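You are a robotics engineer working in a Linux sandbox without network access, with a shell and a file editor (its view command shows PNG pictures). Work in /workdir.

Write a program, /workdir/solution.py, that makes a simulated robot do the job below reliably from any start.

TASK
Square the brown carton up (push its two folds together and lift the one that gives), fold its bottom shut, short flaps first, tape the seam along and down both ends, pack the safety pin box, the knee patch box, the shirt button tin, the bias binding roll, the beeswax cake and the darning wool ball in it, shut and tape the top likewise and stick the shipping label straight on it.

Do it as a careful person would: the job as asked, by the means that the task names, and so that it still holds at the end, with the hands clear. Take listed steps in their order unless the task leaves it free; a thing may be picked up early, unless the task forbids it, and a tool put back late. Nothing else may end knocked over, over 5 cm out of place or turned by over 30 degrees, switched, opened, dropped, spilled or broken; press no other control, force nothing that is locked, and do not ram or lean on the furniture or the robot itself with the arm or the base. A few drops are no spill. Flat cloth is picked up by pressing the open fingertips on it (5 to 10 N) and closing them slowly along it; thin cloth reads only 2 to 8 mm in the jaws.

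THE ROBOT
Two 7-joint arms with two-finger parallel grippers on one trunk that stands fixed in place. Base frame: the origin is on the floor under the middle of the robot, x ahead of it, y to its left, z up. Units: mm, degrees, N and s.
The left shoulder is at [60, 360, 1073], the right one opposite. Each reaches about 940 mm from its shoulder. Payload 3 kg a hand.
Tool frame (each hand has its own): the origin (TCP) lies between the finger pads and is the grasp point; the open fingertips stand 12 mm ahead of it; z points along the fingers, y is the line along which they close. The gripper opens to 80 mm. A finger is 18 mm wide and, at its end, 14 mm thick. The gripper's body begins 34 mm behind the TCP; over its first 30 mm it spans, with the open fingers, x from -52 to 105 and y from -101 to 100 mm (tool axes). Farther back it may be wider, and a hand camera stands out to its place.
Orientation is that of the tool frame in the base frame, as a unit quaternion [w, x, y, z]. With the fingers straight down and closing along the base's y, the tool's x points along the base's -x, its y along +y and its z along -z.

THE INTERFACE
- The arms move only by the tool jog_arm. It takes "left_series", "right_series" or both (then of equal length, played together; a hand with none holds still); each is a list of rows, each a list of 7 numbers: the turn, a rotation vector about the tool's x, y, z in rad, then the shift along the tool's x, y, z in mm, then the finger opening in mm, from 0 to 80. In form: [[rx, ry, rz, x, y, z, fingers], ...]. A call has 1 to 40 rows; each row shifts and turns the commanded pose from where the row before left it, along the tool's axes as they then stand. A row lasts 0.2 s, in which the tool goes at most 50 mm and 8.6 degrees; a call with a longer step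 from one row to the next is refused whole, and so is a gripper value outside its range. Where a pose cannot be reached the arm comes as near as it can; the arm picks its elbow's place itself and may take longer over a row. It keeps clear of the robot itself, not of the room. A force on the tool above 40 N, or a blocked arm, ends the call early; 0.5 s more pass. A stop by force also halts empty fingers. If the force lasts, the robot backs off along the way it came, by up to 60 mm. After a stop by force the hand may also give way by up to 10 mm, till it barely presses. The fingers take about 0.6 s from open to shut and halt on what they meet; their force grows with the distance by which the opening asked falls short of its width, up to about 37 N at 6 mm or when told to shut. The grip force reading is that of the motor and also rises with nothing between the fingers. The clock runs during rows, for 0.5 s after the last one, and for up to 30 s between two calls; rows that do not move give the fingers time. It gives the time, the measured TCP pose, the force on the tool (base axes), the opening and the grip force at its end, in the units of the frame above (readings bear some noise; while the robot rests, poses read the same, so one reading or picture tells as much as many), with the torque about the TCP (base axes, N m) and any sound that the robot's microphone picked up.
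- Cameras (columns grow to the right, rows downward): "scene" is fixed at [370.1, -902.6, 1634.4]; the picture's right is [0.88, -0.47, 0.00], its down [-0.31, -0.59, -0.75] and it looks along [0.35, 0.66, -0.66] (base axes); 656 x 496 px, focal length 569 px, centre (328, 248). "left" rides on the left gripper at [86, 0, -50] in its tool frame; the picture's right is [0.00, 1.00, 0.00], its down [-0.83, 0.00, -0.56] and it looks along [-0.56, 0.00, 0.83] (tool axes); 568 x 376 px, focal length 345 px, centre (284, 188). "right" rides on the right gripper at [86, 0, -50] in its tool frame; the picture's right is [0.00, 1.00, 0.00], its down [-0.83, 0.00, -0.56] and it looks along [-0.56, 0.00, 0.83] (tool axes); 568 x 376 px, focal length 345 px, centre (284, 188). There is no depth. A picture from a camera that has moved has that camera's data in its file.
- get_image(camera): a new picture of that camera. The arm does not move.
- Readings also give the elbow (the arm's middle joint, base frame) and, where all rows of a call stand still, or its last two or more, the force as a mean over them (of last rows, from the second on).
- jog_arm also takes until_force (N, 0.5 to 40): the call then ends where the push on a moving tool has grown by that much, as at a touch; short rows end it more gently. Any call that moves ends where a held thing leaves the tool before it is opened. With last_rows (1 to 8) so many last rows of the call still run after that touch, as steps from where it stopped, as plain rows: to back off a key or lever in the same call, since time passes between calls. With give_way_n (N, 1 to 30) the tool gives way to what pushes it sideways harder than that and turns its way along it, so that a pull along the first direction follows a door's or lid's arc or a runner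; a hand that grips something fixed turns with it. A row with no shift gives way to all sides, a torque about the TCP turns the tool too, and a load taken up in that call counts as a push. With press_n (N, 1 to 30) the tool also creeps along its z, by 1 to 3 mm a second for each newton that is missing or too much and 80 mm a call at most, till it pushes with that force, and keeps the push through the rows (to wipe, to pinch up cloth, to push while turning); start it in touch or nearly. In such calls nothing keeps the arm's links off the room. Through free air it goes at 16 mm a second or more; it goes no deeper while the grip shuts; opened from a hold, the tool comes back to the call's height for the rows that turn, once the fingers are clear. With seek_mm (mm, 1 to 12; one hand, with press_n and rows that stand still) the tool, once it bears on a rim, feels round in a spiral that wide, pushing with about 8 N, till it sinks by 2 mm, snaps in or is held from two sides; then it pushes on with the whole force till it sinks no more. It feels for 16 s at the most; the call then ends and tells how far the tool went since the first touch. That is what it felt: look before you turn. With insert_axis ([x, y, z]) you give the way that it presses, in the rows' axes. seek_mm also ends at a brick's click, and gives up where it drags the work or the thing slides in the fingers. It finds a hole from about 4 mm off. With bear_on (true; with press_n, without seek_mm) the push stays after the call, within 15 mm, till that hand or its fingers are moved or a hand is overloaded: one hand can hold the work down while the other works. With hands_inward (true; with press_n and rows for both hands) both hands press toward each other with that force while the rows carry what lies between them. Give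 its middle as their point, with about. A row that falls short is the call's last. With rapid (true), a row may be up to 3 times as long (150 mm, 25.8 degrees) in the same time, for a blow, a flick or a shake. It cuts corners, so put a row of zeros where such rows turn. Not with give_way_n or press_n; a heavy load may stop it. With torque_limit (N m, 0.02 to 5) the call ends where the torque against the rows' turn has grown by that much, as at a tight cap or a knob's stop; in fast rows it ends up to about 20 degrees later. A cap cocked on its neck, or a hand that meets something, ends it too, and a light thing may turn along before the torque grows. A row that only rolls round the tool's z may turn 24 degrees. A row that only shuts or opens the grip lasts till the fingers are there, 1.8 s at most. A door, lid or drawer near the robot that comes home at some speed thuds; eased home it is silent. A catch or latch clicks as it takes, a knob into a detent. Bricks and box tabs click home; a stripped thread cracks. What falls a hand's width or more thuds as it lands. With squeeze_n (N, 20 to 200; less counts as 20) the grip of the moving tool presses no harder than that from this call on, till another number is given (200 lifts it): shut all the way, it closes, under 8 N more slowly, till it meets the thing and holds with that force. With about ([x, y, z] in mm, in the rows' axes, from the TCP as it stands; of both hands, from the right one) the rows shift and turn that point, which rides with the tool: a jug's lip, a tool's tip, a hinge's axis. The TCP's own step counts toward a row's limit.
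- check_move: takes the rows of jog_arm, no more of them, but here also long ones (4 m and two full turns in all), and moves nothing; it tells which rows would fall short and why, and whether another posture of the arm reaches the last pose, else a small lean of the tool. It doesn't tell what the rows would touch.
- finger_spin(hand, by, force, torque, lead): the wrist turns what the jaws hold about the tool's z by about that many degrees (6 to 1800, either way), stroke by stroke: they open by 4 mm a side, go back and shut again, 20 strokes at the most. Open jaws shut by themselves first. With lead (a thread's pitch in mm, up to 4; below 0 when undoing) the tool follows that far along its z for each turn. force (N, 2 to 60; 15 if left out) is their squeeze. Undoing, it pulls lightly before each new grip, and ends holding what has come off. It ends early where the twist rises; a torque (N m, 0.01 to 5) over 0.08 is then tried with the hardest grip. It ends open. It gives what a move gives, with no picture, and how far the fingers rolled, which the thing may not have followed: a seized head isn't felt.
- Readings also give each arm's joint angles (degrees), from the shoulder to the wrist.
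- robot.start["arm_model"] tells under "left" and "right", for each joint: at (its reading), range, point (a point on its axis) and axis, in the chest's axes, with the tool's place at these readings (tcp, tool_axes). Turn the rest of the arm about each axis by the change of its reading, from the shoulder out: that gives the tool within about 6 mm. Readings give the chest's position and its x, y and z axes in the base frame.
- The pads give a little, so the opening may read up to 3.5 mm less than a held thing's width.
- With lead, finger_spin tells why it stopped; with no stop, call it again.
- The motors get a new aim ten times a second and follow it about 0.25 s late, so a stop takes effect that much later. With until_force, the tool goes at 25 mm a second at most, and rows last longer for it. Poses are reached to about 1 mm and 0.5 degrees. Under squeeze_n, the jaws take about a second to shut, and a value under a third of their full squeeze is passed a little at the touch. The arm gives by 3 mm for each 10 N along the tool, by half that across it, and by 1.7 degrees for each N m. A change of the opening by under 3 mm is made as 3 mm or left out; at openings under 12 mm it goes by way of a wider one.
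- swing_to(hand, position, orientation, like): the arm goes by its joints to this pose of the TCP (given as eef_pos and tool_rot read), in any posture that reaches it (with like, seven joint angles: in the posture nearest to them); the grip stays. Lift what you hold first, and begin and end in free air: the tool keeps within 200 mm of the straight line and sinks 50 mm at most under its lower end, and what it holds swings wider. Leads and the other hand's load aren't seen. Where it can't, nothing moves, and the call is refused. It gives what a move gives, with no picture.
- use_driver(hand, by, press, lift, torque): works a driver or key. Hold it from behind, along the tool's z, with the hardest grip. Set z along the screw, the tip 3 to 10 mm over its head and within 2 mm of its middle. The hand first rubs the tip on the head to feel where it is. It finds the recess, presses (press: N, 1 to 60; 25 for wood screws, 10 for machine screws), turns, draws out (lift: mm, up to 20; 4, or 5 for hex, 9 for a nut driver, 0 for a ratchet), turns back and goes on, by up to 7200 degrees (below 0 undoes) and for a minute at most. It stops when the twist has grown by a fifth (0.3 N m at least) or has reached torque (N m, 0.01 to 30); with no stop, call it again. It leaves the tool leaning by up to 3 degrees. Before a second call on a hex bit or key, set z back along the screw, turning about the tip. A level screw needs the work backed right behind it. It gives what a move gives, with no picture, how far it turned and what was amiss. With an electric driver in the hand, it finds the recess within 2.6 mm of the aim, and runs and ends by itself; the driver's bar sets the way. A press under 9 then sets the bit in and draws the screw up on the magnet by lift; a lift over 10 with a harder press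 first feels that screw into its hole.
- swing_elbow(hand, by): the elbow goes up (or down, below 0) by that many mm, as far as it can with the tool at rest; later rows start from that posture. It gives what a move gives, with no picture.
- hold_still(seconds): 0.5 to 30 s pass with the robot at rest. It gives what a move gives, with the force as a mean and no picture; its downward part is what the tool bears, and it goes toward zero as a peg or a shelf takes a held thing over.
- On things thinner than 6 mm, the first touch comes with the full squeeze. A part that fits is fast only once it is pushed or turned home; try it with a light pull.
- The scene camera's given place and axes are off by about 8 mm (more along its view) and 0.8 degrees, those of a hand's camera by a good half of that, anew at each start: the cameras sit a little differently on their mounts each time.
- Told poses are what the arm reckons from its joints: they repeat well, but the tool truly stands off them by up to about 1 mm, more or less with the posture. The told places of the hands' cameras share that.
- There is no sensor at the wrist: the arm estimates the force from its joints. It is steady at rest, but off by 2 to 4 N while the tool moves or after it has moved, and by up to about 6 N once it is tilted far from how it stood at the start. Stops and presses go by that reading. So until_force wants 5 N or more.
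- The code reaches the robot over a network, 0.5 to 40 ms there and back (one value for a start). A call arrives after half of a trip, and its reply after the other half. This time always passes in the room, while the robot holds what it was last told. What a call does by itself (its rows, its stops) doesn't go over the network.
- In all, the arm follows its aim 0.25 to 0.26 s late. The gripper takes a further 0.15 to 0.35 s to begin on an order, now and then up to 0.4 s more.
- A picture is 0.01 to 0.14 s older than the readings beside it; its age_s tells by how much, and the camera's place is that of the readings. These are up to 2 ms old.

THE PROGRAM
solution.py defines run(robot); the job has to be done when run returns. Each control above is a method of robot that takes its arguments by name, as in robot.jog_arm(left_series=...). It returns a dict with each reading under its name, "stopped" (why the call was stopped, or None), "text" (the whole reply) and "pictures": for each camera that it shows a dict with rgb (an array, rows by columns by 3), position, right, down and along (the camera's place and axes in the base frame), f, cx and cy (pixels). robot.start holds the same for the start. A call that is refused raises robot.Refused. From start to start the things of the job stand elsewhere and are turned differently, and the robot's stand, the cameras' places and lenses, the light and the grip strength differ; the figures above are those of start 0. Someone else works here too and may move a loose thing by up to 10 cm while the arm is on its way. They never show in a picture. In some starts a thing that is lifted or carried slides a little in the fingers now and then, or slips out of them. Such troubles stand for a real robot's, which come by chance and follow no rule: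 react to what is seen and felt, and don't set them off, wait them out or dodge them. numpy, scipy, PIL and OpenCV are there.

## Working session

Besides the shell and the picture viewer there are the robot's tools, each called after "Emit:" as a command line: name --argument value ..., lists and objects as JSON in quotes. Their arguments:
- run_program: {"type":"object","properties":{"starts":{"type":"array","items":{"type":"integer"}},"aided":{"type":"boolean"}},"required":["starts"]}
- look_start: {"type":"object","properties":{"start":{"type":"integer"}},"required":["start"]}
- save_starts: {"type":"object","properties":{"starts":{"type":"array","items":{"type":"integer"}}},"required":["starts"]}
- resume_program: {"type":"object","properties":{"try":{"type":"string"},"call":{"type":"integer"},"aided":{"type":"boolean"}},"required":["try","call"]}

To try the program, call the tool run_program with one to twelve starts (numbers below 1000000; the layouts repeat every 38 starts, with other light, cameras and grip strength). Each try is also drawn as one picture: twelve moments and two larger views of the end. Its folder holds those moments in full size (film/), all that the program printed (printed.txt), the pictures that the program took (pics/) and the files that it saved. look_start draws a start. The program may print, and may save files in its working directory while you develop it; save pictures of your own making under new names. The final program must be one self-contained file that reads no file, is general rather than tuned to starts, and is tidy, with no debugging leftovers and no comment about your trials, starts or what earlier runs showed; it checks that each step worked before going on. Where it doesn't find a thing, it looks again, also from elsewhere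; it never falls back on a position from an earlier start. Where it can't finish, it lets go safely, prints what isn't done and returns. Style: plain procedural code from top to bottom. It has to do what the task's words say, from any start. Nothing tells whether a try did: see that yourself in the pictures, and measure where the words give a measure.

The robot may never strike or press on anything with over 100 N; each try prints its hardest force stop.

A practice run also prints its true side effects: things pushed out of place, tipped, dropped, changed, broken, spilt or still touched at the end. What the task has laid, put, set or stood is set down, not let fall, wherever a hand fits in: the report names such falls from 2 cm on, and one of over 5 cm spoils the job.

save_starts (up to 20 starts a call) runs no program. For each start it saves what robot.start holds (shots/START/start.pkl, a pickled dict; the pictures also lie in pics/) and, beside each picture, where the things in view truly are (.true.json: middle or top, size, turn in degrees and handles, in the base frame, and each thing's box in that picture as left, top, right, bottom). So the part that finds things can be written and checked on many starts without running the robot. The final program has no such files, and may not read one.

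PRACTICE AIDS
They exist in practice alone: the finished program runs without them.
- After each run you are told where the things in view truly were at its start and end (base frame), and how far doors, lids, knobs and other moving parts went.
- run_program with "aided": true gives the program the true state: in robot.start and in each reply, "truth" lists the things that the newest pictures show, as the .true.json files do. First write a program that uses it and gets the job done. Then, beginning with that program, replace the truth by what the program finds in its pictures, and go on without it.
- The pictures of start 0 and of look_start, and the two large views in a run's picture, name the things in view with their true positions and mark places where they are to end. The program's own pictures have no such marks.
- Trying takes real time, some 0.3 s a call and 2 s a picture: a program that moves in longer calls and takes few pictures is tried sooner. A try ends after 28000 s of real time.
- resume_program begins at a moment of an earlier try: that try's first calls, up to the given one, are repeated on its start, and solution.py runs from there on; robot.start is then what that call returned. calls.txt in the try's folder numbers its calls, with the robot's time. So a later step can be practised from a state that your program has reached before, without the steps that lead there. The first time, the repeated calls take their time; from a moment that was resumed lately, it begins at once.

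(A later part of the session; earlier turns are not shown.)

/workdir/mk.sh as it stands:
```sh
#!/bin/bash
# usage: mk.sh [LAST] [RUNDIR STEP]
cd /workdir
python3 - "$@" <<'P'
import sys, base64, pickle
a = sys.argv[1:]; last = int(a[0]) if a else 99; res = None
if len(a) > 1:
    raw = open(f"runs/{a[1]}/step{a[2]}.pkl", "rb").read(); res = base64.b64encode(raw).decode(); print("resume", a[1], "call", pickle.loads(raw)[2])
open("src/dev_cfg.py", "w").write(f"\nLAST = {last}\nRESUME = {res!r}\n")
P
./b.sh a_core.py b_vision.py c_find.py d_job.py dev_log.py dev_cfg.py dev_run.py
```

```bash
cd /workdir; cat src/b_vision.py
```

```text
# ---------------------------------------------------------------- shapes, as lists of convex parts

def block(xs, ys, zs):
    return np.array([(x, y, z) for x in xs for y in ys for z in zs], float)


def prism(x, y, radii, zs, corners=24):
    return np.array([(x + r * sin(a), y + r * cos(a), z) for r, z in zip(radii, zs) for a in np.arange(corners) * 360 / corners])


def placed(parts, place):
    """Takes parts from a thing's own axes, with heights over the bench, into the room."""
    return [part @ turn(Z, place[2]).T + vec(place[0], place[1], BENCH) for part in parts]


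def carton_parts(form, shear, flaps):
    """The carton's twelve panels. The flaps at the end that is worked on lean in by their angles: near, right, far, left."""
    side = vec(sin(shear), -cos(shear), 0) * 150.5
    corners = [vec(-75.25, 110, 0), vec(-75.25, -110, 0)]
    corners += [corner + side for corner in corners[::-1]]
    other_end = 0 if form in ("flat", "lying", "sleeve", "bottom up") else 90
    parts = []
    for i, angle in enumerate(flaps):
        a, b = corners[i], corners[(i + 1) % 4]
        run, half = unit(b - a), (46, 42)[i % 2]
        outside = np.cross(run, Z)
        parts.append([end + Z * z + outside * t for end in (a, b) for z in (-half, half) for t in (0, 3.5)])
        for up, bend in ((Z, angle), (-Z, other_end)):
            length, face = up * cos(bend) - outside * sin(bend), outside * cos(bend) + up * sin(bend)
            parts.append([end + up * half + length * r + face * t for end in (a + run * 2.5, b - run * 2.5)
                          for r in (0, 75) for t in (0, 3.5)])
    parts = np.array(parts)
    if form in ("flat", "lying"):
        return parts[..., ::-1] * (-1, 1, 1) + (0, 75, 78.75)
    if form == "on its side":
        return parts[..., ::-1] * (-1, 1, 1) + (0, 0, 78.75)
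    return parts + Z * (121 if other_end == 0 else 49.5)


GUN_ROLL, GUN_ROLLER = prism(36.6, 9.1, (54.8, 54.8), (5, 54)), prism(140.2, -50, (13, 13), (5, 53), 12)
GUN_FRAME = np.vstack([block([127], [-44], (5, 54)), block([70], [52], (5, 54)), block([0], [-39], (0, 5)), block([135], [-49], (0, 5))])
GUN_HANDLE = block((-154, -94, -34), (-29, -7), (11, 47))
THINGS = {   # colour, parts, and the angle after which the thing looks the same again
    "safety pin box": ("red", [block((-31, 31), (-22, 22), (5, 27))], 180),
    "knee patch box": ("green", [block((-33, 33), (-24, 24), (5, 31))], 180),
    "shirt button tin": ("blue", [prism(0, 0, (23.5, 25), (5, 29))], 1),
    "bias binding roll": ("pink", [prism(0, 0, (24, 24.5), (5, 33))], 1),
    "beeswax cake": ("yellow", [prism(0, 0, (24.5, 20.7), (5, 27), 6)], 60),
    "darning wool ball": ("grey", [prism(0, 0, (20, 26.5, 26.5, 20), (5, 15, 27, 37))], 1),
    "tray": ("brown", [block((-150, 150), (-100, 100), (0, 14))], 180),
    "tape gun": ("brown or black", [GUN_ROLL, GUN_ROLLER, GUN_FRAME], 360),
    "label": ("white", [block((-57, 57), (-38, 38), (75, 75.2))], 180),
    "flat carton": ("brown", [block((-121, 121), (-185, 185), (0, 10))], 180),
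}


# ---------------------------------------------------------------- seeing

def photo(hand):
    """A picture from a hand's camera, with a mask for each colour that matters."""
    view = {key: np.asarray(value) for key, value in state["robot"].get_image(camera=hand)["pictures"][hand].items()}
    return coloured({**view, "hand": hand}, gap(hand))


def coloured(view, opening):
    smooth = cv2.GaussianBlur(view["rgb"].astype(np.float32) / 255, (0, 0), 0.7)
    hue, strength, light = cv2.split(cv2.cvtColor(smooth, cv2.COLOR_RGB2HSV))
    hue = (hue + 60) % 360 - 60
    rows, columns = np.indices(hue.shape)
    clear = (rows < 268) | (np.abs(columns - view["cx"]) < opening * 1.7 - 40)

    def tint(low, high, least):
        return (hue > low) & (hue < high) & (strength > least)

    def solid(mask):
        return ndimage.binary_fill_holes(cv2.morphologyEx(mask.astype(np.uint8), cv2.MORPH_CLOSE, np.ones((5, 5))))

    bench = tint(135, 205, 0.09) & clear
    bench_hue, bench_light = (np.median(hue[bench]), np.median(light[bench])) if bench.sum() > 2000 else (170, 0.6)
    light /= bench_light
    brown, dark, white = tint(0, 75, 0.12), (light < 0.45) & clear, solid((strength < 0.15) & (light > 0.95))
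    feeder = ndimage.binary_erosion((light < 0.72) & (strength < 0.28) & clear, iterations=3)
    masks = {"bench": bench, "brown": brown, "dark": dark, "brown or black": brown | dark,
             "red": solid(tint(-8, 14, 0.28)), "pink": solid(tint(-55, 10, 0.13) & (strength < 0.55)),
             "green": solid(ndimage.binary_opening(tint(75, bench_hue - 25, 0.13), np.ones((3, 3)))), "blue": solid(tint(205, 250, 0.3)),
             "yellow": solid(tint(33, 62, 0.64 - (hue - 35) / 60)), "grey": (strength < 0.22) & (light < 1.1),
             "white": ndimage.binary_propagation(white & ndimage.binary_dilation(feeder, iterations=8), mask=white)}
    return {**view, "clear": clear, "masks": {name: mask & clear for name, mask in masks.items()}}


def project(view, points, mount=None):
    """Pixels of points in the room. mount is how far the camera is shifted (mm) and turned (degrees) on its hand."""
    mount = state["mount"][view["hand"]] if mount is None else mount
    seen = (points - view["position"]) @ np.column_stack([view["right"], view["down"], view["along"]]) - mount[:3]
    seen = seen - np.cross(np.radians(mount[3:]), seen)
    return seen[..., :2] / np.maximum(seen[..., 2:], 20) * view["f"] + (view["cx"] - 0.5, view["cy"] - 0.5)


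def read(mask, pixels):
    return ndimage.map_coordinates(mask.astype(np.float32), [pixels[..., 1], pixels[..., 0]], order=1)


def top_view(views, colour, height):
    """A map of the bench at a height: 1 where the pictures show the colour, -1 where they show another, else 0."""
    cells = np.dstack([*np.meshgrid(MAP_X, MAP_Y, indexing="ij"), np.full((len(MAP_X), len(MAP_Y)), BENCH + height)])
    pixels = [project(view, cells) for view in views]
    seen = sum(read(view["clear"], at) for view, at in zip(views, pixels))
    shown = sum(read(view["masks"][colour], at) for view, at in zip(views, pixels))
    return ((2 * shown - seen) / np.maximum(seen, 1)).astype(np.float32)


def likely_places(name, views, near, within):
    """Three places near a point at which a thing's footprint fits its colour, with none of that colour round it."""
    colour, parts, period = THINGS[name]
    chart = top_view(views, colour, parts[0][:, 2].max() - 4)
    half = int(np.linalg.norm(np.vstack(parts)[:, :2], axis=1).max() / CELL) + 6
    yaws, fits = np.arange(0, period, 6), []
    for yaw in yaws:
        inside = np.zeros((2 * half + 1,) * 2, np.uint8)
        for part in placed(parts, (0, 0, yaw)):
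            cv2.fillConvexPoly(inside, cv2.convexHull(np.round(part[:, 1::-1] / CELL + half).astype(np.int32)), 1)
        rim = inside - cv2.erode(inside, np.ones((7, 7)))
        around = cv2.dilate(inside, np.ones((7, 7))) - inside
        pattern = (rim / rim.sum() - around / around.sum()).astype(np.float32)
        fits.append(cv2.filter2D(chart, -1, pattern, borderType=cv2.BORDER_CONSTANT))
    best, places = np.max(fits, axis=0), []
    best[np.hypot(MAP_X[:, None] - near[0], MAP_Y - near[1]) > within] = -9
    for _ in range(3):
        i, j = np.unravel_index(best.argmax(), best.shape)
        places.append(vec(MAP_X[i], MAP_Y[j], yaws[np.argmax([fit[i, j] for fit in fits])]))
        best[np.hypot(MAP_X[:, None] - MAP_X[i], MAP_Y - MAP_Y[j]) < 35] = -9
    return places


def silhouette(view, parts):
    """Points on the outline that the parts make in a picture, as weights of their corners, and the outward normals."""
    pixels = [project(view, part) for part in parts]
    cover = np.zeros(view["clear"].shape, np.uint8)
    first, edges = 0, []
    for corners in pixels:
        hull = cv2.convexHull(corners.astype(np.float32), returnPoints=False).ravel()
        cv2.fillConvexPoly(cover, np.round(corners[hull] * 16).astype(np.int32), 1, shift=4)
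        for a, b in zip(hull, np.roll(hull, -1)):
            step = corners[b] - corners[a]
            count = min(100, round(np.linalg.norm(step) / 5))
            edges += [(first + a, first + b, (k + 0.5) / count, *unit(vec(step[1], -step[0]))) for k in range(count)]
        first += len(corners)
    edges = np.array(edges).reshape(-1, 5)
    weights = np.zeros((len(edges), first))
    for end, share in ((0, 1 - edges[:, 2]), (1, edges[:, 2])):
        weights[np.arange(len(edges)), edges[:, end].astype(int)] = share
    points, normals = project(view, weights @ np.vstack(parts)), edges[:, 3:]
    keep = (read(cover, points + 2.5 * normals) < 0.1) & (read(view["clear"], points) > 0.9)
    return weights[keep], normals[keep], points[keep]


def edge_offsets(view, colour, points, normals, reach):
    """How far along each normal the picture passes from the colour to its background; NaN where it does not."""
    steps = np.arange(-reach - 2, reach + 2.1, 0.5)
    pixels = points[:, None] + normals[:, None] * steps[:, None]
    inside = read(view["masks"][colour], pixels)
    outside = read(view["masks"]["bench"] if "brown" in colour else view["clear"] & ~view["masks"][colour], pixels)
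    border = (outside[:, 4:-5] < 0.5) & (outside[:, 5:-4] >= 0.5) & (inside[:, :-9] > 0.5) & (outside[:, 9:] > 0.5)
    offsets = np.where(border, steps[4:-5] + 0.25, 1e3)
    nearest = offsets[np.arange(len(points)), np.abs(offsets).argmin(axis=1)]
    return np.where(nearest < 1e3, nearest, np.nan)


def fit_shape(shape, colour, guess, spread, views, calibrate=False):
    """Adjusts a shape's numbers till its outline lies on the pictures' edges. Returns them and the share that then does.

    With calibrate, the cameras' mounts are adjusted along with them."""
    count = len(guess)
    start = np.r_[guess, 0, np.zeros(12 * calibrate)]
    spread = np.r_[spread, 0.5, np.tile([3, 3, 3, 0.35, 0.35, 0.35], 2 * calibrate)]
    x = start
    for reach in (30, 20, 12, 6, 3, 3):
        parts, targets, total, close = shape(x[:count]), [], 0, 0
        for view in views:
            weights, normals, points = silhouette(view, parts)
            offsets = edge_offsets(view, colour, points, normals, reach)
            found = np.isfinite(offsets)
            targets.append((view, weights[found], normals[found], points[found] + normals[found] * offsets[found, None]))
            near = np.abs(offsets - x[count]) < 2
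            plain = sum(read(view["masks"]["bench"], points + normals * off) for off in (-4, 4)) > 0.5
            total, close = total + np.sum(near | plain | ("brown" not in colour)), close + near.sum()

        def misses(numbers):
            corners = np.vstack(shape(numbers[:count]))
            mounts = dict(zip(HANDS, numbers[count + 1:].reshape(-1, 6)))
            return np.concatenate([np.sum((project(view, weights @ corners, mounts.get(view["hand"])) - target) * normals, axis=1)
                                   + numbers[count] for view, weights, normals, target in targets])

        for _ in range(3):
            miss = misses(x)
            slope = np.column_stack([(misses(x + step) - miss) * 100 for step in np.diag(spread) / 100])
            trust = 0.25 / (1 + (miss / (reach / 3)) ** 2)
            x = x - spread * np.linalg.solve(slope.T * trust @ slope + np.eye(len(x)), slope.T @ (trust * miss) + (x - start) / spread)
        if calibrate:
            state["mount"] = dict(zip(HANDS, x[count + 1:].reshape(2, 6)))
    return x[:count], close / max(total, 20)


def find_in(name, views, near, within):
    """A thing's place near a point as these pictures show it, or None."""
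    colour, parts, period = THINGS[name]
    fits = [fit_shape(lambda x: placed(parts, x), colour, guess, (10, 10, 8 if period > 1 else 0.01), views)
            for guess in likely_places(name, views, near, within)]
    place, share = max(fits, key=lambda fit: fit[1])
    state["share"] = sorted([round(float(fit[1]), 2) for fit in fits])[::-1]
    return vec(*place[:2], wrap(place[2], period)) if share > 0.55 else None
```

```bash
cd /workdir; cat src/c_find.py
```

```text
# ---------------------------------------------------------------- finding things

def look_down(hand, x, y):
    swing(hand, viewpoint(vec(np.clip(x, 520, 780), y, BENCH), 480, lean(X, 34, 1)))
    return photo(hand)


def search(name, hand, near, within):
    """Looks for a thing from several places above the bench."""
    for dx, dy in ((0, 0), (-120, 0), (120, 0), (0, 150), (0, -150)):
        place = find_in(name, [look_down(hand, near[0] + dx, near[1] + dy)], near, within)
        if place is not None:
            return place
    raise Trouble(f"the {name} was not found")


def find_again(name, hand):
    """Looks at a thing from where the hand is, and from above if it is not seen there."""
    place = find_in(name, [photo(hand)], state[name], 125)
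    state[name] = search(name, hand, state[name], 200) if place is None else place
    return state[name]


def still_there(name, hand):
    """Whether a thing, of which the hand's camera may see only a part, is where it was last found."""
    colour, parts, _ = THINGS[name]
    place, share = fit_shape(lambda x: placed(parts, x), colour, state[name], (10, 10, 2), [photo(hand)])
    log("   still", name, np.round(place - state[name], 1), round(share, 2))
    return share > 0.35 and np.linalg.norm(place[:2] - state[name][:2]) < 8


def bench_edge(views):
    """How far ahead the bench begins."""
    chart = top_view(views, "bench", 0)
    share = (chart > 0).sum(axis=1) / np.maximum((chart != 0).sum(axis=1), 60)
    return MAP_X[np.convolve(share, np.repeat((1, -1), 10), "same")[MAP_X < 660].argmax()]


def slots_first(flat, views):
    """The flat carton's place, turned so that the slots in its upper layer lie left of its middle."""
    def darkness(y):
        lines = [placed([block((*range(-110, -54, 5), *range(55, 111, 5)), [y + off], [11])], flat)[0] for off in range(-8, 9)]
        return max(sum(read(view["masks"]["dark"], project(view, line)).sum() for view in views) for line in lines)

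    return vec(*flat[:2], wrap(flat[2] + (0 if darkness(35) > darkness(-35) else 180)))


def survey():
    """Finds everything on the bench, and how each camera sits on its hand. Returns the flat carton's place."""
    views = []
    for hand, y in (("right", -420), ("left", 290)):
        views += [look_down(hand, x, y) for x in (760, 560)]
        park(hand)

    def locate(name, hand, near, within):
        state[name] = find_in(name, views[:4], near, within)
        if state[name] is None:
            state[name] = search(name, hand, near, within)
            park(hand)
        return state[name]

    flat = locate("flat carton", "left", (640, -50), 350)
    for hand in HANDS:
        for R in (lean(X, 34, 1), lean(-Y * SIDE[hand], 10), lean(X, 0)):
            swing(hand, viewpoint(spot(flat, 0, 0, BENCH), 420, R))
            views.append(photo(hand))
        park(hand)
    flat, _, share = fit_carton(slots_first(flat, views[4:]), "flat", views[4:], calibrate=True)
    need(share > 0.5, "the flat carton was not made out")
    state["edge"] = bench_edge(views)
    locate("tape gun", "right", (660, -370), 300)
    locate("label", "right", (600, -530), 300)
    tray = locate("tray", "left", (700, 280), 350)
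    for name in ITEMS:
        locate(name, "left", tray, 170)
    return flat


def fit_carton(place, form, views, calibrate=False):
    """The carton's place and its walls' angle, and the share of its outline that fits. Open flaps' angles are kept."""
    shear, give = {"flat": (2, 0.5), "lying": (32, 12), "sleeve": (32, 12)}.get(form, (90, 2))
    flaps, flap_give = {"open": (state["flaps"], 15), "bottom up": (88, 4), "shut": (88, 4)}.get(form, (0, 3))
    x, share = fit_shape(lambda x: placed(carton_parts(form, x[3], x[4:]), x), "brown", np.r_[place, shear, np.zeros(4) + flaps],
                         (12, 12, 6, give, *[flap_give] * 4), views, calibrate)
    if form == "open" and share > 0.6:
        state["flaps"] = x[4:]
    return x[:3], x[3], share


def find_carton(guess, form, hands):
    """Looks at the carton from where the hands are. Returns its place and its walls' angle."""
    views = [photo(hand) for hand in hands]
    place, shear, share = fit_carton(guess, form, views)
    if share < 0.8:
        others = [fit_carton(guess + (dx, dy, 0), form, views) for dx in range(-90, 91, 45) for dy in range(-90, 91, 45)]
        place, shear, share = fit_carton(max(others, key=lambda fit: fit[2])[0], form, views)
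    need(share > 0.4, f"the carton was not found {form}")
    return place, shear


def look_at_carton(guess, form, hands):
    """Looks at the standing carton from the corners on the robot's side."""
    middle = spot(guess, 0, -60 if form == "sleeve" else 0, BENCH + (100 if form in ("sleeve", "bottom up") else 50))
    for hand in sorted(hands, key=lambda hand: SIDE[hand] * aim(hand)[0][1]):
        swing(hand, viewpoint(middle, 430, lean(heading(-50 * SIDE[hand]), 10)))
    return find_carton(guess, form, hands)
```

```bash
cd /workdir; sed -n 1,300p src/d_job.py
```

```text
# ---------------------------------------------------------------- squaring the carton up

def clearance(points, place, low, high):
    """How far the nearest of the points lies outside a rectangle given in a place's axes."""
    local = (points - place[:2]) @ np.array(sides(place))[:, :2].T
    return np.maximum(low - local, local - high).max(axis=1).min()


def outline(parts, place):
    """Points all round the footprints of a thing's parts."""
    hulls = [cv2.convexHull(part[:, :2].astype(np.float32))[:, 0] for part in placed(parts, place)]
    return np.vstack([np.linspace(hull, np.roll(hull, 1, axis=0), 120 // len(hull)).reshape(-1, 2) for hull in hulls])


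def obstacles():
    """The outlines of the tape gun and of the tray."""
    return outline([GUN_ROLL, GUN_ROLLER, GUN_HANDLE], state["tape gun"]), outline(THINGS["tray"][1], state["tray"])


def working_place():
    """Where the carton stands between the tray and the tape gun while it is worked on."""
    gun, tray = obstacles()
    best_y = max(gun[:, 1].max() + 255, -10)
    places = [vec(x, y, np.interp(y, (-110, 50), (-4, 10))) for x in max(state["edge"] + 82, 600) + np.arange(0, 50, 10)
              for y in best_y - np.arange(0, 200, 5)]
    return max((place for place in places if clearance(tray, place, vec(-80, -115), vec(80, 115)) > 16),
               key=lambda place: place[1] - place[0])


def packing_place(work):
    """Where the carton stands, turned across the left arm, while it is packed."""
    places = [vec(max(state["edge"] + 65, 600), y, 55) for y in work[1] - np.arange(0, 200, 5)]
    return next(place for place in places if clearance(obstacles()[1], place, vec(-105, -115), vec(105, 115)) > 16)


def make_room(flat):
    """Slides the flat carton to where a hand fits in beside each of its folds. Returns where it then lies."""
    gun, tray = obstacles()

    def free(place):
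        return clearance(np.vstack([gun, tray]), place, vec(-121, -185), vec(121, 185))

    def merit(place):
        room = min(free(place) - 4, clearance(gun, place, vec(-105, -223), vec(105, 0)),
                   clearance(tray, place, vec(-36, 0), vec(36, 218)))
        return min(room, 14) + 2 * min(room, 4) - abs(place[0] - home) / 20 - abs(place[2]) / 6

    home = max(state["edge"] + 125, 660)
    goal = max((vec(x, y, yaw) for x in np.arange(state["edge"] + 100, 760, 20) for y in range(-260, 120, 5)
                for yaw in range(-30, 31, 5)), key=merit)
    if merit(flat) > merit(goal) - 4:
        return flat
    ways = [np.vstack([np.linspace(flat, via, 12), np.linspace(via, goal, 12)[1:]])
            for via in ((flat + goal) / 2, vec(*goal[:2], flat[2]), vec(*flat[:2], goal[2]))]
    way = max(ways, key=lambda places: min(8, *map(free, places[1:])))

    def on_card(place, height):
        return put(TIP, spot(place, 0, 0, BENCH + 7 + height), lean(heading(place[2] - (flat[2] + goal[2]) / 2), 0), 80)

    swing("right", on_card(flat, 170))
    move(right=[on_card(flat, 15)])
    move(right=[on_card(flat, -3.5)], mm=5)
    move(right=[on_card(place, -3.5) for place in way[1:]], mm=12, deg=5)
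    move(right=[on_card(goal, 15), on_card(goal, 170)], mm=25)
    return goal


def at_fixed_fold(flat, inward, height, degrees=8):
    return put(TIP_EDGE, spot(flat, 0, 185 - inward, BENCH + height), lean(-sides(flat)[1], degrees), 40)


def at_giving_fold(flat, inward, height):
    return put(TIP_EDGE, spot(flat, 0, inward - 185, BENCH + height), lean(sides(flat)[1], -6), 40)


def push_folds(flat):
    """Pushes the folds together, lifts the one that gives until the walls stand square, and eases off."""
    def opened(angle, squeeze=0):
        slide = np.interp(angle, (30, 75), (0, 120))
        return (at_fixed_fold(flat, slide, np.interp(angle, (30, 45), (2.8, 9)), np.interp(angle, (45, 80), (8, 28))),
                at_giving_fold(flat, 148 - 150 * cos(angle) - slide + squeeze, 150 * sin(angle) - 7))

    move([at_fixed_fold(flat, -12, 40)], [at_giving_fold(flat, -12, 40)])
    move([at_fixed_fold(flat, -10, 2.8)], [at_giving_fold(flat, -10, 1)], mm=12)
    move([at_fixed_fold(flat, 2.5, 2.8)], [at_giving_fold(flat, 2.5, 1), at_giving_fold(flat, 2.5, 10.5)], mm=3)
    move([at_fixed_fold(flat, 9, 2.8)], [at_giving_fold(flat, 10, 10.5)], mm=2)
    move(*zip(opened(10, 8), opened(15, 4), opened(20, 1)), mm=4)
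    move(*zip(*[opened(angle) for angle in (*range(25, 90, 5), *range(90, 39, -5))]), mm=10)
    move([opened(40)[0]], [opened(40, -25)[1]], mm=4)
    move([at_fixed_fold(flat, -15, 50), at_fixed_fold(flat, -15, 200)], [at_giving_fold(flat, -30, 130), at_giving_fold(flat, -30, 220)])


def square_up(flat):
    """Opens the flat carton into a sleeve. Returns where it lies and the angle that its walls keep."""
    for attempt in range(4):
        if attempt < 3:
            flat = make_room(flat)
        swing("right", at_giving_fold(flat, -15, 170))
        swing("left", at_fixed_fold(flat, -15, 170))
        seen, _ = find_carton(flat, "flat", HANDS)
        settled, flat = np.abs(seen - flat).max() < 8, seen
        if settled or attempt == 3:
            push_folds(flat)
            flat, shear = find_carton(flat, "lying", HANDS)
            if shear > 24:
                return flat, shear
        park("left")
    raise Trouble("the carton did not open")


def flap_grip(place, tilt):
    """The right hand's orientation for a long flap that points at the robot, dipped by tilt."""
    across, along = sides(place)
    return axes(across * cos(tilt) - Z * sin(tilt), -along)


def pinch(hand, what):
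    fingers(hand, 0, squeeze_n=200)
    need(1.5 < gap(hand) < 7, f"the fingers did not get {what}")


def stand_on_end(flat, shear, box):
    """Takes the lying sleeve by its upper bottom flap and stands it at the working place, bottom up."""
    across = sides(flat)[0]
    flap = spot(flat, -109, 75 - 75 * cos(shear), BENCH + 5 + 150 * sin(shear))
    end = spot(box, 154 * sin(shear) - 66, -75 * cos(shear), BENCH + 231)
    park("left")
    way = [(flap - across * 45 + Z * 20, flap_grip(flat, 32), 60), (flap + Z * 3, flap_grip(flat, 32)),
           (flap + Z * 60 + across * 10, flap_grip(flat, 45)), (flap + Z * 150 + across * 50, flap_grip(flat, 70)),
           (end + Z * 70, flap_grip(box, 95)), (end + Z * 20, flap_grip(box, 95))]
    swing("right", (flap - across * 50 + Z * 150, flap_grip(flat, 50)), way)
    move(right=way[:1])
    move(right=way[1:2], mm=10)
    pinch("right", "the bottom flap")
    move(right=way[2:], mm=15, deg=4)
    move(right=[(end, flap_grip(box, 95))], mm=5)
    fingers("right", 30)
    move(right=[(end + Z * 100, flap_grip(box, 90))])


def on_near_flap(box, z, height=0.0):
    """The left hand's pose for pinching the long flap on the robot's side."""
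    return spot(box, -77, 15, z + 64 + height), lean(-sides(box)[1], 0)


def take_near_flap(box, hinge):
    swing("left", on_near_flap(box, hinge, 100))
    move(left=[(*on_near_flap(box, hinge, 40), 44 if hinge == BOTTOM_HINGE else 64)])
    move(left=[on_near_flap(box, hinge)], mm=12)
    pinch("left", "the long flap")


def push_square(box, shear):
    """Swings the standing sleeve's right wall round to a right angle while the left hand holds the near wall."""
    across, along = sides(box)

    def at_wall(angle, off, height=55, degrees=0):
        wall = across * sin(angle) - along * cos(angle)
        outside = np.cross(wall, Z)
        return put(TIP, spot(box, -75, -110, BOTTOM_HINGE + height) + wall * 75 + outside * off, lean(-outside, degrees), 60)

    swing("right", at_wall(shear, 45, 150))
    move(right=[at_wall(shear, 45), at_wall(shear, 25)])
    move(right=[at_wall(angle, 12) for angle in np.linspace(shear + 4, 90, 10)] + [at_wall(90, 10, 52, 30)], mm=8)


# ---------------------------------------------------------------- folding flaps

def on_flap(hinge, inward, angle, radius, R, opening, finger=TIP, card=3.5):
    """Fingertips against the outside of a flap that leans inward by an angle."""
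    outside = Z * sin(angle) - inward * cos(angle)
    touch = hinge + (inward * sin(angle) + Z * cos(angle)) * radius + outside * (card + 9 * abs(R[:, 0] @ outside))
    return put(finger, touch, R, opening)


def behind_flap(hinge, inward, angle, radius, opening):
    """Leaning fingers outside a flap; one that is bent far out rests its edge on them."""
    if angle >= -35:
        return on_flap(hinge, inward, angle, radius, lean(inward, 35), opening)
    edge = hinge + (inward * sin(angle) + Z * cos(angle)) * 75 + (Z * sin(angle) - inward * cos(angle)) * 3.5
    return put((-9, 0, radius - 63), edge, lean(inward, 35), opening)


def astride_flap(hinge, inward, angle, radius, R):
    """Open fingers on both sides of a flap, the outer one pushing it inward with its pad."""
    finger = TIP - R.T @ inward * 40
    if angle >= 0:
        return on_flap(hinge, inward, angle, radius, R, 80, finger)
    return put(finger - vec(0, 0, 15), hinge + inward * (75 * sin(angle) - 3.5) + Z * 75 * cos(angle), R, 80)


def bear_down(hand, newtons):
    """Lowers a hand until it presses with that force."""
    for _ in range(14):
        missing = newtons - force(hand)[2]
        if missing < 1.5:
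            return
        move(**{hand: [shifted(aim(hand), -Z * min(missing / 3.5, 4))]})
    raise Trouble("the hand found nothing to hold down")


def fold_shut(box, hinge, splay):
    """Folds the short flaps and then the long ones. The left hand begins on the near flap and ends holding the seam down."""
    across, along = sides(box)

    def at(a, b, h):
        return spot(box, b, a, hinge + h)

    def on_right_flap(a, h):
        return put(TIP, at(a, 0, h), lean(along, 47), 60)

    def on_near_end(angle, back=0):
        fold = turn(along, angle)
        return at(0, -75.25, 4) + fold @ (Z * 56 - along * (97 + back) - across * 1.75), fold @ lean(along, 70)

    def on_far_flap(angle, a=0):
        return astride_flap(at(a, 75.25, 4), -across, angle, 60, lean(-along, 24))

    def on_seam(h, opening):
        return put(TIP, at(70, -7, h), lean(-along, 20), opening)

    move(right=[behind_flap(at(-110, 0, 0), along, angle, 55, 60) for angle in range(-splay, 6, 5)]
         + [on_right_flap(-95, 48), on_right_flap(-91, 30), on_right_flap(-88, 9)], mm=6)
    fingers("left", 30)
    way = [astride_flap(at(110, 42, 0), -along, angle, 60 + max(0, angle) / 10, lean(-across, 5))
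           for angle in (-splay - 10, *range(-splay, 91, 5))]
    move(left=[at_height(aim("left"), hinge + 115), at_height(way[0], hinge + 115), way[0]])
    move(left=way[1:], mm=6)

    move(right=[on_right_flap(-100, 20), on_right_flap(-150, 40)], mm=10)
    move(right=[(*on_near_end(-8, 45), 50), on_near_end(-8)], mm=15)
    pinch("right", "the near long flap")
    move(right=[on_near_end(angle) for angle in range(-5, 61, 5)], mm=8, deg=5)
    move(left=[(at(50, 30, 105), turn(across, -15) @ aim("left")[1])], mm=15)
    move(left=[at_height(on_far_flap(-20), hinge + 108), on_far_flap(-20)])
    move(left=[on_far_flap(angle) for angle in (*range(-10, 51, 10), 60)] + [on_far_flap(60, 70), on_seam(41, 52)], mm=7)
    fingers("right", 14)
    move(right=[on_near_end(60, 50), (at(-300, -50, 170), lean(along, 20), 80)], mm=20)
    move(left=[on_seam(18, 40), on_seam(4, 36)], mm=4)
    bear_down("left", 14)


def splay_flaps(box, outward, reach, hinge, degrees):
    """Bends a pair of opposite flaps far outward, so that they stay out of the way."""
    def inside(hand, angle):
        out = outward * SIDE[hand]
        R = lean(-out, np.interp(angle, (60, 120), (20, 0)))
        return on_flap(spot(box, 0, 0, hinge) + out * reach, out, angle, 58, R, 40, card=0)

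    for hand in ("right", "left"):
        swing(hand, at_height(inside(hand, -10), 1130), [inside(hand, -10), inside(hand, degrees)], -15)
    move(*[[at_height(inside(hand, -10), 1075), inside(hand, -10)] for hand in HANDS], mm=18)
    angles = [*range(0, degrees, 10), *range(degrees, degrees // 2 - 11, -10)]
    move(*[[inside(hand, angle) for angle in angles] for hand in HANDS], mm=8, deg=4)
    move(*[[at_height(aim(hand), 1130)] for hand in HANDS])


def raise_long_flaps(box):
    """Bends the splayed long flaps back until they stand nearly upright."""
    def outside(hand, angle, off=0):
        out = sides(box)[0] * SIDE[hand]
        return shifted(behind_flap(spot(box, 0, 0, TOP_HINGE + 4) + out * 75.25, -out, angle, 60, 40), out * off)

    for hand in ("right", "left"):
        swing(hand, at_height(outside(hand, -80, 25), 1100))
    move(*[[outside(hand, -80, 25)] for hand in HANDS], mm=20)
    move(*[[outside(hand, angle) for angle in (*range(-80, 20, 10), *range(20, -31, -10))] for hand in HANDS], mm=9)
    move(*[[at_height(aim(hand), 1130)] for hand in HANDS])


# ---------------------------------------------------------------- turning the carton

def drag_round(box, goal, lift):
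    """Turns the upright carton on the bench by its near long flap, which the left hand then still holds."""
    park("right")
    take_near_flap(box, TOP_HINGE)
    move(left=[on_near_flap(place, TOP_HINGE, lift) for place in np.linspace(box, goal, 9)] + [on_near_flap(goal, TOP_HINGE)],
         mm=10, deg=4)


def tip_over(box, goal):
    """Clamps the taped carton between both hands and lays it on its side, the open end toward the robot."""
    def on_end(hand, place, roll, off, b, z):
        out = sides(place)[1] * SIDE[hand]
        return put(TIP, spot(place, b, 0, z) + out * (113.5 + off), turn(sides(place)[1], roll) @ axes(-out, -Z), 30)

    def both(*stages, **options):
        move(*[[on_end(hand, *stage) for stage in stages] for hand in HANDS], **options)

    for hand in ("right", "left"):
        swing(hand, on_end(hand, box, 125, 40, -48, 1150), [on_end(hand, box, 125, 0, -48, 1016), on_end(hand, goal, 215, 0, 69, 1007)], -10)
    both((box, 125, 40, -48, 1100), (box, 125, 20, -48, 1016))
    both((box, 125, -7, -48, 1016), mm=3)
    both((box, 125, -7, -48, 1066), mm=10)
    both(*[(box + (goal - box) * k, 125 + 90 * k, -7, 117 * k - 48, 1066) for k in np.linspace(0, 1, 10)[1:]], deg=5)
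    both((goal, 215, -7, 69, 1007), mm=8)
    both((goal, 215, 20, 69, 1007), mm=5)
    both((goal, 215, 40, 69, 1150))
```

```bash
cd /workdir; sed -n 300,600p src/d_job.py; cat src/dev_log.py src/dev_run.py; cat lg.sh ex.sh
```

```text
    both((goal, 215, 40, 69, 1150))
    return vec(*spot(goal, 54, 0, 0)[:2], goal[2])


def set_upright(side, box):
    """Takes the carton that lies on its side by the upper long flap and stands it at the working place."""
    across = sides(side)[0]
    flap, end = spot(side, -100, 0, BENCH + 155.5), spot(box, 77, 0, BENCH + 149)
    park("left")
    way = [(flap - across * 60, flap_grip(side, 0), 50), (flap, flap_grip(side, 0)),
           (flap + Z * 40 + across * 20, flap_grip(side, 10)), (flap + Z * 70 + across * 70, flap_grip(side, 45)),
           (end + Z * 32, flap_grip(box, 93))]
    swing("right", (flap - across * 70 + Z * 110, flap_grip(side, 35)), way)
    move(right=way[:1])
    move(right=way[1:2], mm=12)
    pinch("right", "the top flap")
    move(right=way[2:], mm=15, deg=4)
    move(right=[(end, flap_grip(box, 90))], mm=5)
    fingers("right", 30)
    move(right=[(end + Z * 45, flap_grip(box, 90)), (end + Z * 100 - across * 60, flap_grip(box, 90))])


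# ---------------------------------------------------------------- taping

GUN_CARRIED = (vec(600, -430, 1250), axes(heading(-45), Z))


def on_handle(gun, height=0.0):
    return spot(gun, -45, -18, BENCH + 43.5 + height), lean(heading(gun[2]), 0)


def take_gun():
    swing("right", on_handle(state["tape gun"], 190))
    find_again("tape gun", "right")
    move(right=[(*on_handle(state["tape gun"], 70), 50)])
    move(right=[on_handle(state["tape gun"])], mm=15)
    fingers("right", 0, squeeze_n=200)
    need(18 < gap("right") < 26, "the fingers did not get the tape gun")
    state["holding"] = "gun"
    move(right=[on_handle(state["tape gun"], 30), on_handle(state["tape gun"], 220)], mm=25)


def put_gun_back():
    move(right=[GUN_CARRIED, on_handle(state["tape gun"], 220)], deg=6)
    move(right=[on_handle(state["tape gun"], 20)], mm=25)
    move(right=[on_handle(state["tape gun"])], mm=5)
    fingers("right", 50)
    state["holding"] = None
    move(right=[on_handle(state["tape gun"], 250)])


def tape_seam(box, top):
    """Runs the tape up the right wall, along the seam and down the left wall. The left hand begins on the seam."""
    across, along = sides(box)

    def roller(a, h, pitch):
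        return put(ROLLER, spot(box, 0, a, top + h), axes(across, along * cos(pitch) + Z * sin(pitch)))

    def anchor(h):
        return put(TIP_EDGE, spot(box, 0, 15, top + h), lean(across, 0), 20)

    take_gun()
    move(right=[GUN_CARRIED, roller(-200, 40, 80)], deg=6)
    move(right=[roller(-165, 0, 85), roller(-150, -48, 85)], mm=25)
    move(right=[roller(-128, -48, 85)], mm=6)
    move(right=[roller(-120, -48, 85)], mm=3)
    move(right=[roller(-120, 0, 85)] + [roller(-110.5 - 10 * cos(t), 3 + 10 * sin(t), 85) for t in (30, 60, 90)]
         + [roller(-80, 12.5, 80)], mm=5)
    need(heard("rip"), "the tape did not take on the right wall")

    crossing = [(vec(560, 500, top + 230), lean(X, 25)), (spot(box, -30, 250, top + 230), lean(X, 25)),
                (spot(box, -20, 40, top + 190), lean(X, 25)), anchor(70)]
    move(left=[shifted(aim("left"), Z * 40)], mm=10)
    move(left=[(crossing[0][0], aim("left")[1])])
    swing("left", crossing[0], crossing[1:] + [anchor(0)], -30)
    move(right=[roller(-60, 12, 70), roller(0, 11, 55), roller(100, 10, 35)], mm=10)
    need(heard("rip"), "the tape did not run along the seam")

    move(right=[roller(108, 10, 0)], deg=4)
    move(left=crossing[1:] + [anchor(20)])
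    move(left=[anchor(1)], mm=5)
    bear_down("left", 14)
    move(right=[roller(112.5 + 13 * sin(t), 12 * cos(t) - 1, 0) for t in (0, 30, 60, 90)] + [roller(120, -4, 2)], mm=3)
    move(right=[roller(120, -52, 20)], mm=4)
    need(heard("rip"), "the tape did not take on the left wall")
    move(right=[roller(129, -52, 20)], mm=3)
    move(left=[anchor(20)], mm=8)
    move(left=crossing[::-1])
    move(right=[roller(129, -52, 47), roller(160, -30, 47), roller(165, 70, 47)], mm=15, deg=4)
    need(heard("snap"), "the tape was not cut")
    move(right=[roller(0, 70, 55), roller(-170, 70, 70)])
    put_gun_back()


# ---------------------------------------------------------------- packing

def item_grip(name):
    """The lean and the level direction with which the left hand takes an item, and the item's width that way."""
    place, grips = state[name], []
    others = np.vstack([outline(THINGS[other][1], state[other]) for other in state["unpacked"] if other != name] + [[0, 0]])
    for offset, width in ITEMS[name]["grips"]:
        toward, span = heading(place[2] + offset), vec(14, width / 2 + 26)
        crowding = max(0, 3 - clearance(others, place + (0, 0, offset), -span, span))
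        for degrees in (23, 26, 29, 32, 35):
            wrist = spot(place, 0, 0, TRAY_FLOOR + 20) - lean(toward, degrees)[:, 2] * 207
            excess = max(0, np.linalg.norm(wrist - SHOULDER["left"]) - 780)
            twist = wrap(yaw_of(toward) - yaw_of(wrist - SHOULDER["left"]))
            awkward = abs(twist + 20) / 9 + 2 * max(0, twist + 5)
            grips.append((excess + degrees + width / 2 + awkward + 6 * crowding, degrees, width, toward))
    return min(grips, key=lambda grip: grip[0])[1:]


def held_at(name):
    return min(ITEMS[name]["height"] - 1, 23)


def on_item(name, height):
    degrees, width, toward = item_grip(name)
    point = spot(state[name], 0, 0, TRAY_FLOOR + held_at(name) + height) - toward * max(0, height - 50) * 0.5
    return point, lean(toward, degrees, 1), min(width + 20, 80)


def take_item(name):
    """Goes down over an item, looks whether it is still there, and grips it. Returns whether the fingers hold it."""
    swing("left", on_item(name, 190), [on_item(name, 0)])
    find_again(name, "left")
    move(left=[on_item(name, 50), on_item(name, 30)])
    move(left=[on_item(name, 0)], mm=5, until_force=8)
    if aim("left")[0][2] > on_item(name, 6)[0][2] or not still_there(name, "left"):
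        return False
    fingers("left", 0, squeeze_n=20)
    return 0.55 < gap("left") / item_grip(name)[1] < 1.2


def pack(box):
    """Sets the items down in the carton in two stacks, one on each side of its middle line."""
    across, along = sides(box)
    level = {1: BENCH + 3.5, -1: BENCH + 3.5}
    park("right")
    for name, item in ITEMS.items():
        for attempt in itertools.count():
            need(attempt < 5, f"the fingers did not get the {name}")
            if take_item(name):
                break
            fingers("left", on_item(name, 0)[2])
            move(left=[shifted(aim("left"), Z * 50), at_height(shifted(aim("left"), -X * 60), 1090)])
        side, (degrees, width, _) = item["stack"], item_grip(name)

        def in_carton(z):
            return spot(box, 35 * side, 0, z) + along * max(0, z - 1065), lean(across * side, degrees, 1)

        move(left=[on_item(name, 50)[:2], on_item(name, 200)[:2]], mm=25)
        swing("left", in_carton(1120), [in_carton(1065), in_carton(900)])
        move(left=[in_carton(1065), in_carton(level[side] + held_at(name) + 16)], mm=25)
        move(left=[in_carton(level[side] + held_at(name) - 1)], mm=5, until_force=6)
        fingers("left", min(width + 10, 80))
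        move(left=[in_carton(1065), in_carton(1120)], mm=20)
        level[side] += item["height"]
        state["unpacked"].remove(name)


# ---------------------------------------------------------------- labelling

def label_grip(toward, tilt):
    """The pads dip by tilt along the label, and the fingers come in at a slant from its right."""
    return axes(toward * cos(tilt) - Z * sin(tilt), np.cross(Z, toward)) @ turn(Y, 35)


def take_label():
    """Pinches the label's overhanging end and peels it off the feeder."""
    swing("right", viewpoint(spot(state["label"], 0, 0, LABEL_LEVEL), 260, lean(heading(state["label"][2]), 20, 1)))
    label = find_again("label", "right")

    def at_end(inward, height, tilt=38):
        return spot(label, inward - 57, 0, LABEL_LEVEL + height), label_grip(heading(label[2]), tilt)

    swing("right", at_end(-30, 130, 50), [at_end(-25, 14), at_end(-10, 50, 30)])
    move(right=[(*at_end(-25, 14), 36)], mm=20)
    move(right=[at_end(6, 7)], mm=6)
    fingers("right", 0, squeeze_n=200)
    need(0.2 < gap("right") < 3, "the fingers did not get the label")
    move(right=[at_end(6, 20)], mm=4)
    move(right=[at_end(-10, 50, 30)], mm=6)
    move(right=[at_end(0, 200, 45)], mm=20)


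def stick_label(box):
    """Lays the label along the top, holds its far end with the left hand, lets go and presses it on."""
    along = sides(box)[1]

    def holding(a, h, tilt):
        return spot(box, 0, a, TOP + h), label_grip(along, tilt)

    def pressing(a, h):
        return put(TIP_EDGE, spot(box, 0, a, TOP + h), lean(-along, 25), 30)

    swing("right", holding(-60, 160, 35), [holding(-15, 85, 35), holding(-42, 34, 58)])
    move(right=[holding(-20, 120, 35)], mm=20)
    move(right=[holding(-15, 85, 35), holding(-30, 58, 45), holding(-42, 34, 58)], mm=6)
    swing("left", pressing(110, 170))
    move(left=[pressing(48, 60), pressing(48, 14)])
    move(left=[pressing(48, -1.5)], mm=3)
    fingers("right", 16)
    move(right=[holding(-75, 34, 58)], mm=4)
    move(right=[holding(-130, 60, 58), shifted(holding(-250, 170, 58), -sides(box)[0] * 80)], mm=20)
    move(left=[pressing(a, h) for a in (48, 20, -8, -32, -50) for h in (16, -1.5, 16)], mm=5)
    move(left=[pressing(0, 60), pressing(100, 200)])


# ---------------------------------------------------------------- the job

def find_things():
    state["box"] = survey()
    state["work"] = working_place()


def open_sleeve():
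    flat, shear = square_up(state["box"])
    stand_on_end(flat, shear, state["work"])


def fold_bottom():
    box, shear = look_at_carton(state["work"], "sleeve", HANDS)
    park("right")
    take_near_flap(box, BOTTOM_HINGE)
    push_square(box, shear)
    fold_shut(box, BOTTOM_HINGE, 5)
    state["box"], _ = look_at_carton(box, "bottom up", ["right"])


def tape_bottom():
    tape_seam(state["box"], BOTTOM)


def turn_over():
    box, _ = look_at_carton(state["box"], "bottom up", HANDS)
    side, _ = look_at_carton(tip_over(box, state["work"]), "on its side", HANDS)
    state["box"] = vec(max(state["edge"] + 55, 600), *state["work"][1:])
    set_upright(side, state["box"])


def open_top():
    box, _ = look_at_carton(state["box"], "open", HANDS)
    splay_flaps(box, sides(box)[1], 110, TOP_HINGE, 100)
    state["flaps"][1::2] = -45
    box, _ = look_at_carton(box, "open", HANDS)
    turned = packing_place(state["work"])
    drag_round(box, turned, 8)
    fingers("left", 30)
    move(left=[at_height(aim("left"), 1130)])
    box, _ = look_at_carton(turned, "open", HANDS)
    splay_flaps(box, sides(box)[0], 75.25, TOP_HINGE + 4, 150)
    state["flaps"][::2] = -70
    state["box"], _ = look_at_carton(box, "open", HANDS)


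def pack_items():
    state["unpacked"] = list(ITEMS)
    pack(state["box"])


def fold_top():
    box, _ = look_at_carton(state["box"], "open", HANDS)
    raise_long_flaps(box)
    state["flaps"][::2] = -10
    box, _ = look_at_carton(box, "open", HANDS)
    drag_round(box, state["work"], 1)
    box, _ = look_at_carton(state["work"], "open", ["right"])
    start = shifted(behind_flap(spot(box, 0, -110, TOP_HINGE), sides(box)[1], -60, 55, 60), -sides(box)[1] * 20)
    swing("right", at_height(start, 1130))
    move(right=[start])
    fold_shut(box, TOP_HINGE, 55)
    state["box"], _ = look_at_carton(box, "shut", ["right"])


def tape_top():
    tape_seam(state["box"], TOP)


def label_top():
    box, _ = look_at_carton(state["box"], "shut", HANDS)
    park("left")
    take_label()
    stick_label(box)
    look_at_carton(box, "shut", HANDS)
    for hand in HANDS:
        park(hand)


STEPS = [("finding the things", find_things), ("squaring the carton up", open_sleeve), ("folding the bottom", fold_bottom),
         ("taping the bottom", tape_bottom), ("turning the carton over", turn_over), ("opening the top", open_top),
         ("packing", pack_items), ("folding the top", fold_top), ("taping the top", tape_top), ("labelling", label_top)]

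# ======== dev only
import pickle, os
def log(*a):
    with open("log.txt", "a") as f: print(*a, file=f)
DEV = {"n": 0, "views": [], "truth": {}, "marks": {}}
def _truth(r):
    t = r.get("truth") or []
    if isinstance(t, dict): t = t.get("things", t)
    return {x["name"]: x for x in t}
def _carton(T):
    c = T.get("brown carton"); s = f" C{[round(v) for v in c['centre']]}/{c['yaw']:.0f}/{c['tilt']} " if c else " "
    for n, t in sorted(T.items()):
        if "now" in t and "carton" in n and 3 < abs(t["now"]) and abs(t["now"] - 90) > 3: s += "".join(w[0] for w in n.split()[2:]).upper().replace("F", "F") + ("k" if "back" in n else "") + f"={t['now']:.0f} "
    s = "" if s == DEV.get("said") else DEV.update(said=s) or s
    return s + "".join(DEV.pop("moved", []))
class Spy:
    def __init__(self, robot): self.r = robot; self.start = robot.start; self.Refused = robot.Refused; DEV["truth"].update(_truth(robot.start))
    def __getattr__(self, name):
        def call(**kw):
            import sys
            f = sys._getframe(1); who = []
            while f:
                if f.f_code.co_name not in ("move", "swing", "fingers", "photo", "<lambda>", "<listcomp>"): who.append(f"{f.f_code.co_name}:{f.f_lineno}")
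                f = f.f_back
            try: r = getattr(self.r, name)(**kw)
            except self.Refused as err:
                log(f"[{DEV['n']}] {who[0]} {name} REFUSED {str(err)[:300]}"); raise
            DEV["n"] += 1; T = _truth(r)
            for n_, t_ in T.items():
                o_ = DEV["truth"].get(n_)
                if o_ and not any(w in n_ for w in ("carton", "repair", "pattern", "spool", "button ") if n_ != "shirt button tin") and "centre" in t_ and np.linalg.norm(np.subtract(o_["centre"], t_["centre"])) > 2.5 and not (t_["centre"][2] > 975 and o_["centre"][2] > 935):
                    DEV.setdefault("moved", []).append(f" <{n_.split()[-2]} {[round(v) for v in t_['centre']]}/{t_.get('yaw', 0):.0f}/{t_.get('tilt')}>")
            DEV["truth"].update(T); DEV["last"] = T
            if name == "get_image":
                pic = dict(r["pictures"][kw["camera"]]); pic["png"] = cv2.imencode(".png", np.asarray(pic.pop("rgb"))[..., ::-1])[1].tobytes()
                rd = {k: v for k, v in r.items() if k not in ("pictures", "truth")}
                os.makedirs("views", exist_ok=True)
                pickle.dump(dict(pic=pic, hand=kw["camera"], truth=T, known=dict(DEV["truth"]), reading=rd, who=who[:4], n=DEV["n"]), open(f"views/{DEV['n']:03d}.pkl", "wb"))
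                log(f"[{DEV['n']}] {who[0]} photo {kw['camera']}" + _carton(T)); return r
            if name == "check_move": return r
            s = f"[{DEV['n']}] {who[0]} {name[:3]} t={r['time_s']:.0f}"
            for h in HANDS:
                p = r[h + "_eef_pos"]; F = r[h + "_ft_force"]
                if h + "_series" in kw or kw.get("hand") == h or np.linalg.norm(F) > 5.5:
                    s += f" |{h[0]} {p[0]:.0f},{p[1]:.0f},{p[2]:.1f} F={F[0]:.1f},{F[1]:.1f},{F[2]:.1f} g={r[h + '_finger_gap']}"
            if name == "swing_to": s += " q=" + ",".join(f"{v:.0f}" for v in r[kw["hand"] + "_joint angles"])
            for l in r["text"].split("\n"):
                k = l.split(":")[0]
                if not (k.startswith(("left_", "right_", "chest", "time_s", "stops so far")) or "joints allow" in k): s += " <" + l[:200].split("; the commanded pose")[0] + ">"
            log(s + (_carton(T) if T else "")); return r
        return call
def run(robot):
    import base64, time
    robot = Spy(robot); first = 0
    if RESUME:
        first, saved, DEV["n"], DEV["truth"] = pickle.loads(base64.b64decode(RESUME))
        state.update(saved, robot=robot, reading=robot.start); state["aim"] = saved["aim"]
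    else: begin(robot)
    try:
        for i, (what, step) in enumerate(STEPS):
            if i < first or i > LAST: continue
            pickle.dump((i, {k: v for k, v in state.items() if k not in ("robot", "reading")}, DEV["n"], DEV["truth"]), open(f"step{i}.pkl", "wb"))
            log(f"==== {i} {what} call {DEV['n']} cpu {time.process_time():.0f}", np.round(state.get("box", 0), 1)); step()
        print("ALL DONE")
    except (Trouble, robot.Refused) as t:
        import traceback; log("TROUBLE", t, [f"{f.name}:{f.lineno}" for f in traceback.extract_tb(t.__traceback__)][1:-1]); print("TROUBLE in", what, t)
        for c in ("scene", "left", "right"): robot.get_image(camera=c)
    pickle.dump(DEV["truth"], open("truth.pkl", "wb"))
_fit_carton = fit_carton
def fit_carton(place, form, views, calibrate=False):
    import sys
    out = _fit_carton(place, form, views, calibrate)
    if "dx" not in sys._getframe(1).f_locals: log("   fit", form, np.round(place, 1), "->", np.round(out[0], 1), f"shear {out[1]:.1f} share {out[2]:.2f}", np.round(state["flaps"]) if form == "open" else "")
    return out
_find_in = find_in
def find_in(name, views, near, within):
    out = _find_in(name, views, near, within); t = DEV["truth"].get({"tray": "order tray", "tape gun": "teal tape gun", "label": "shipping label"}.get(name, name))
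    log("   find", name, None if out is None else np.round(out, 1), state["share"], "true", t and (t["centre"], t["yaw"])); return out
#!/bin/bash
# usage: lg.sh [k] [width] [first call] [last call]
cd /workdir; d=$(ls -d runs/* | sort -V | tail -${1:-1} | head -1); echo $d $(date +%H:%M)
awk -v a=${3:-0} -v b=${4:-99999} '{ if (match($0, /^\[[0-9]+\]/)) n = substr($0, 2, RLENGTH - 2) + 0; if (n >= a && n <= b) print }' $d/log.txt | sed 's/ jog t=/ /; s/ swi t=/ SW /' | cut -c1-${2:-200}; tail -3 $d/printed.txt
#!/bin/bash
# usage: ex.sh FILE RUNDIR STEP CALL   (FILE in dev/, defines experiment())
cd /workdir; ./mk.sh 99 $2 $3 >/dev/null
cat dev/$1 >> solution.py
cat >> solution.py <<P

STEPS = [("x", lambda: None)] * $3 + [("experiment", lambda: (DEV.update(n=$4), state.update(aim={h: pose(h) for h in HANDS}), experiment()))]
P
python3 -m py_compile solution.py
```

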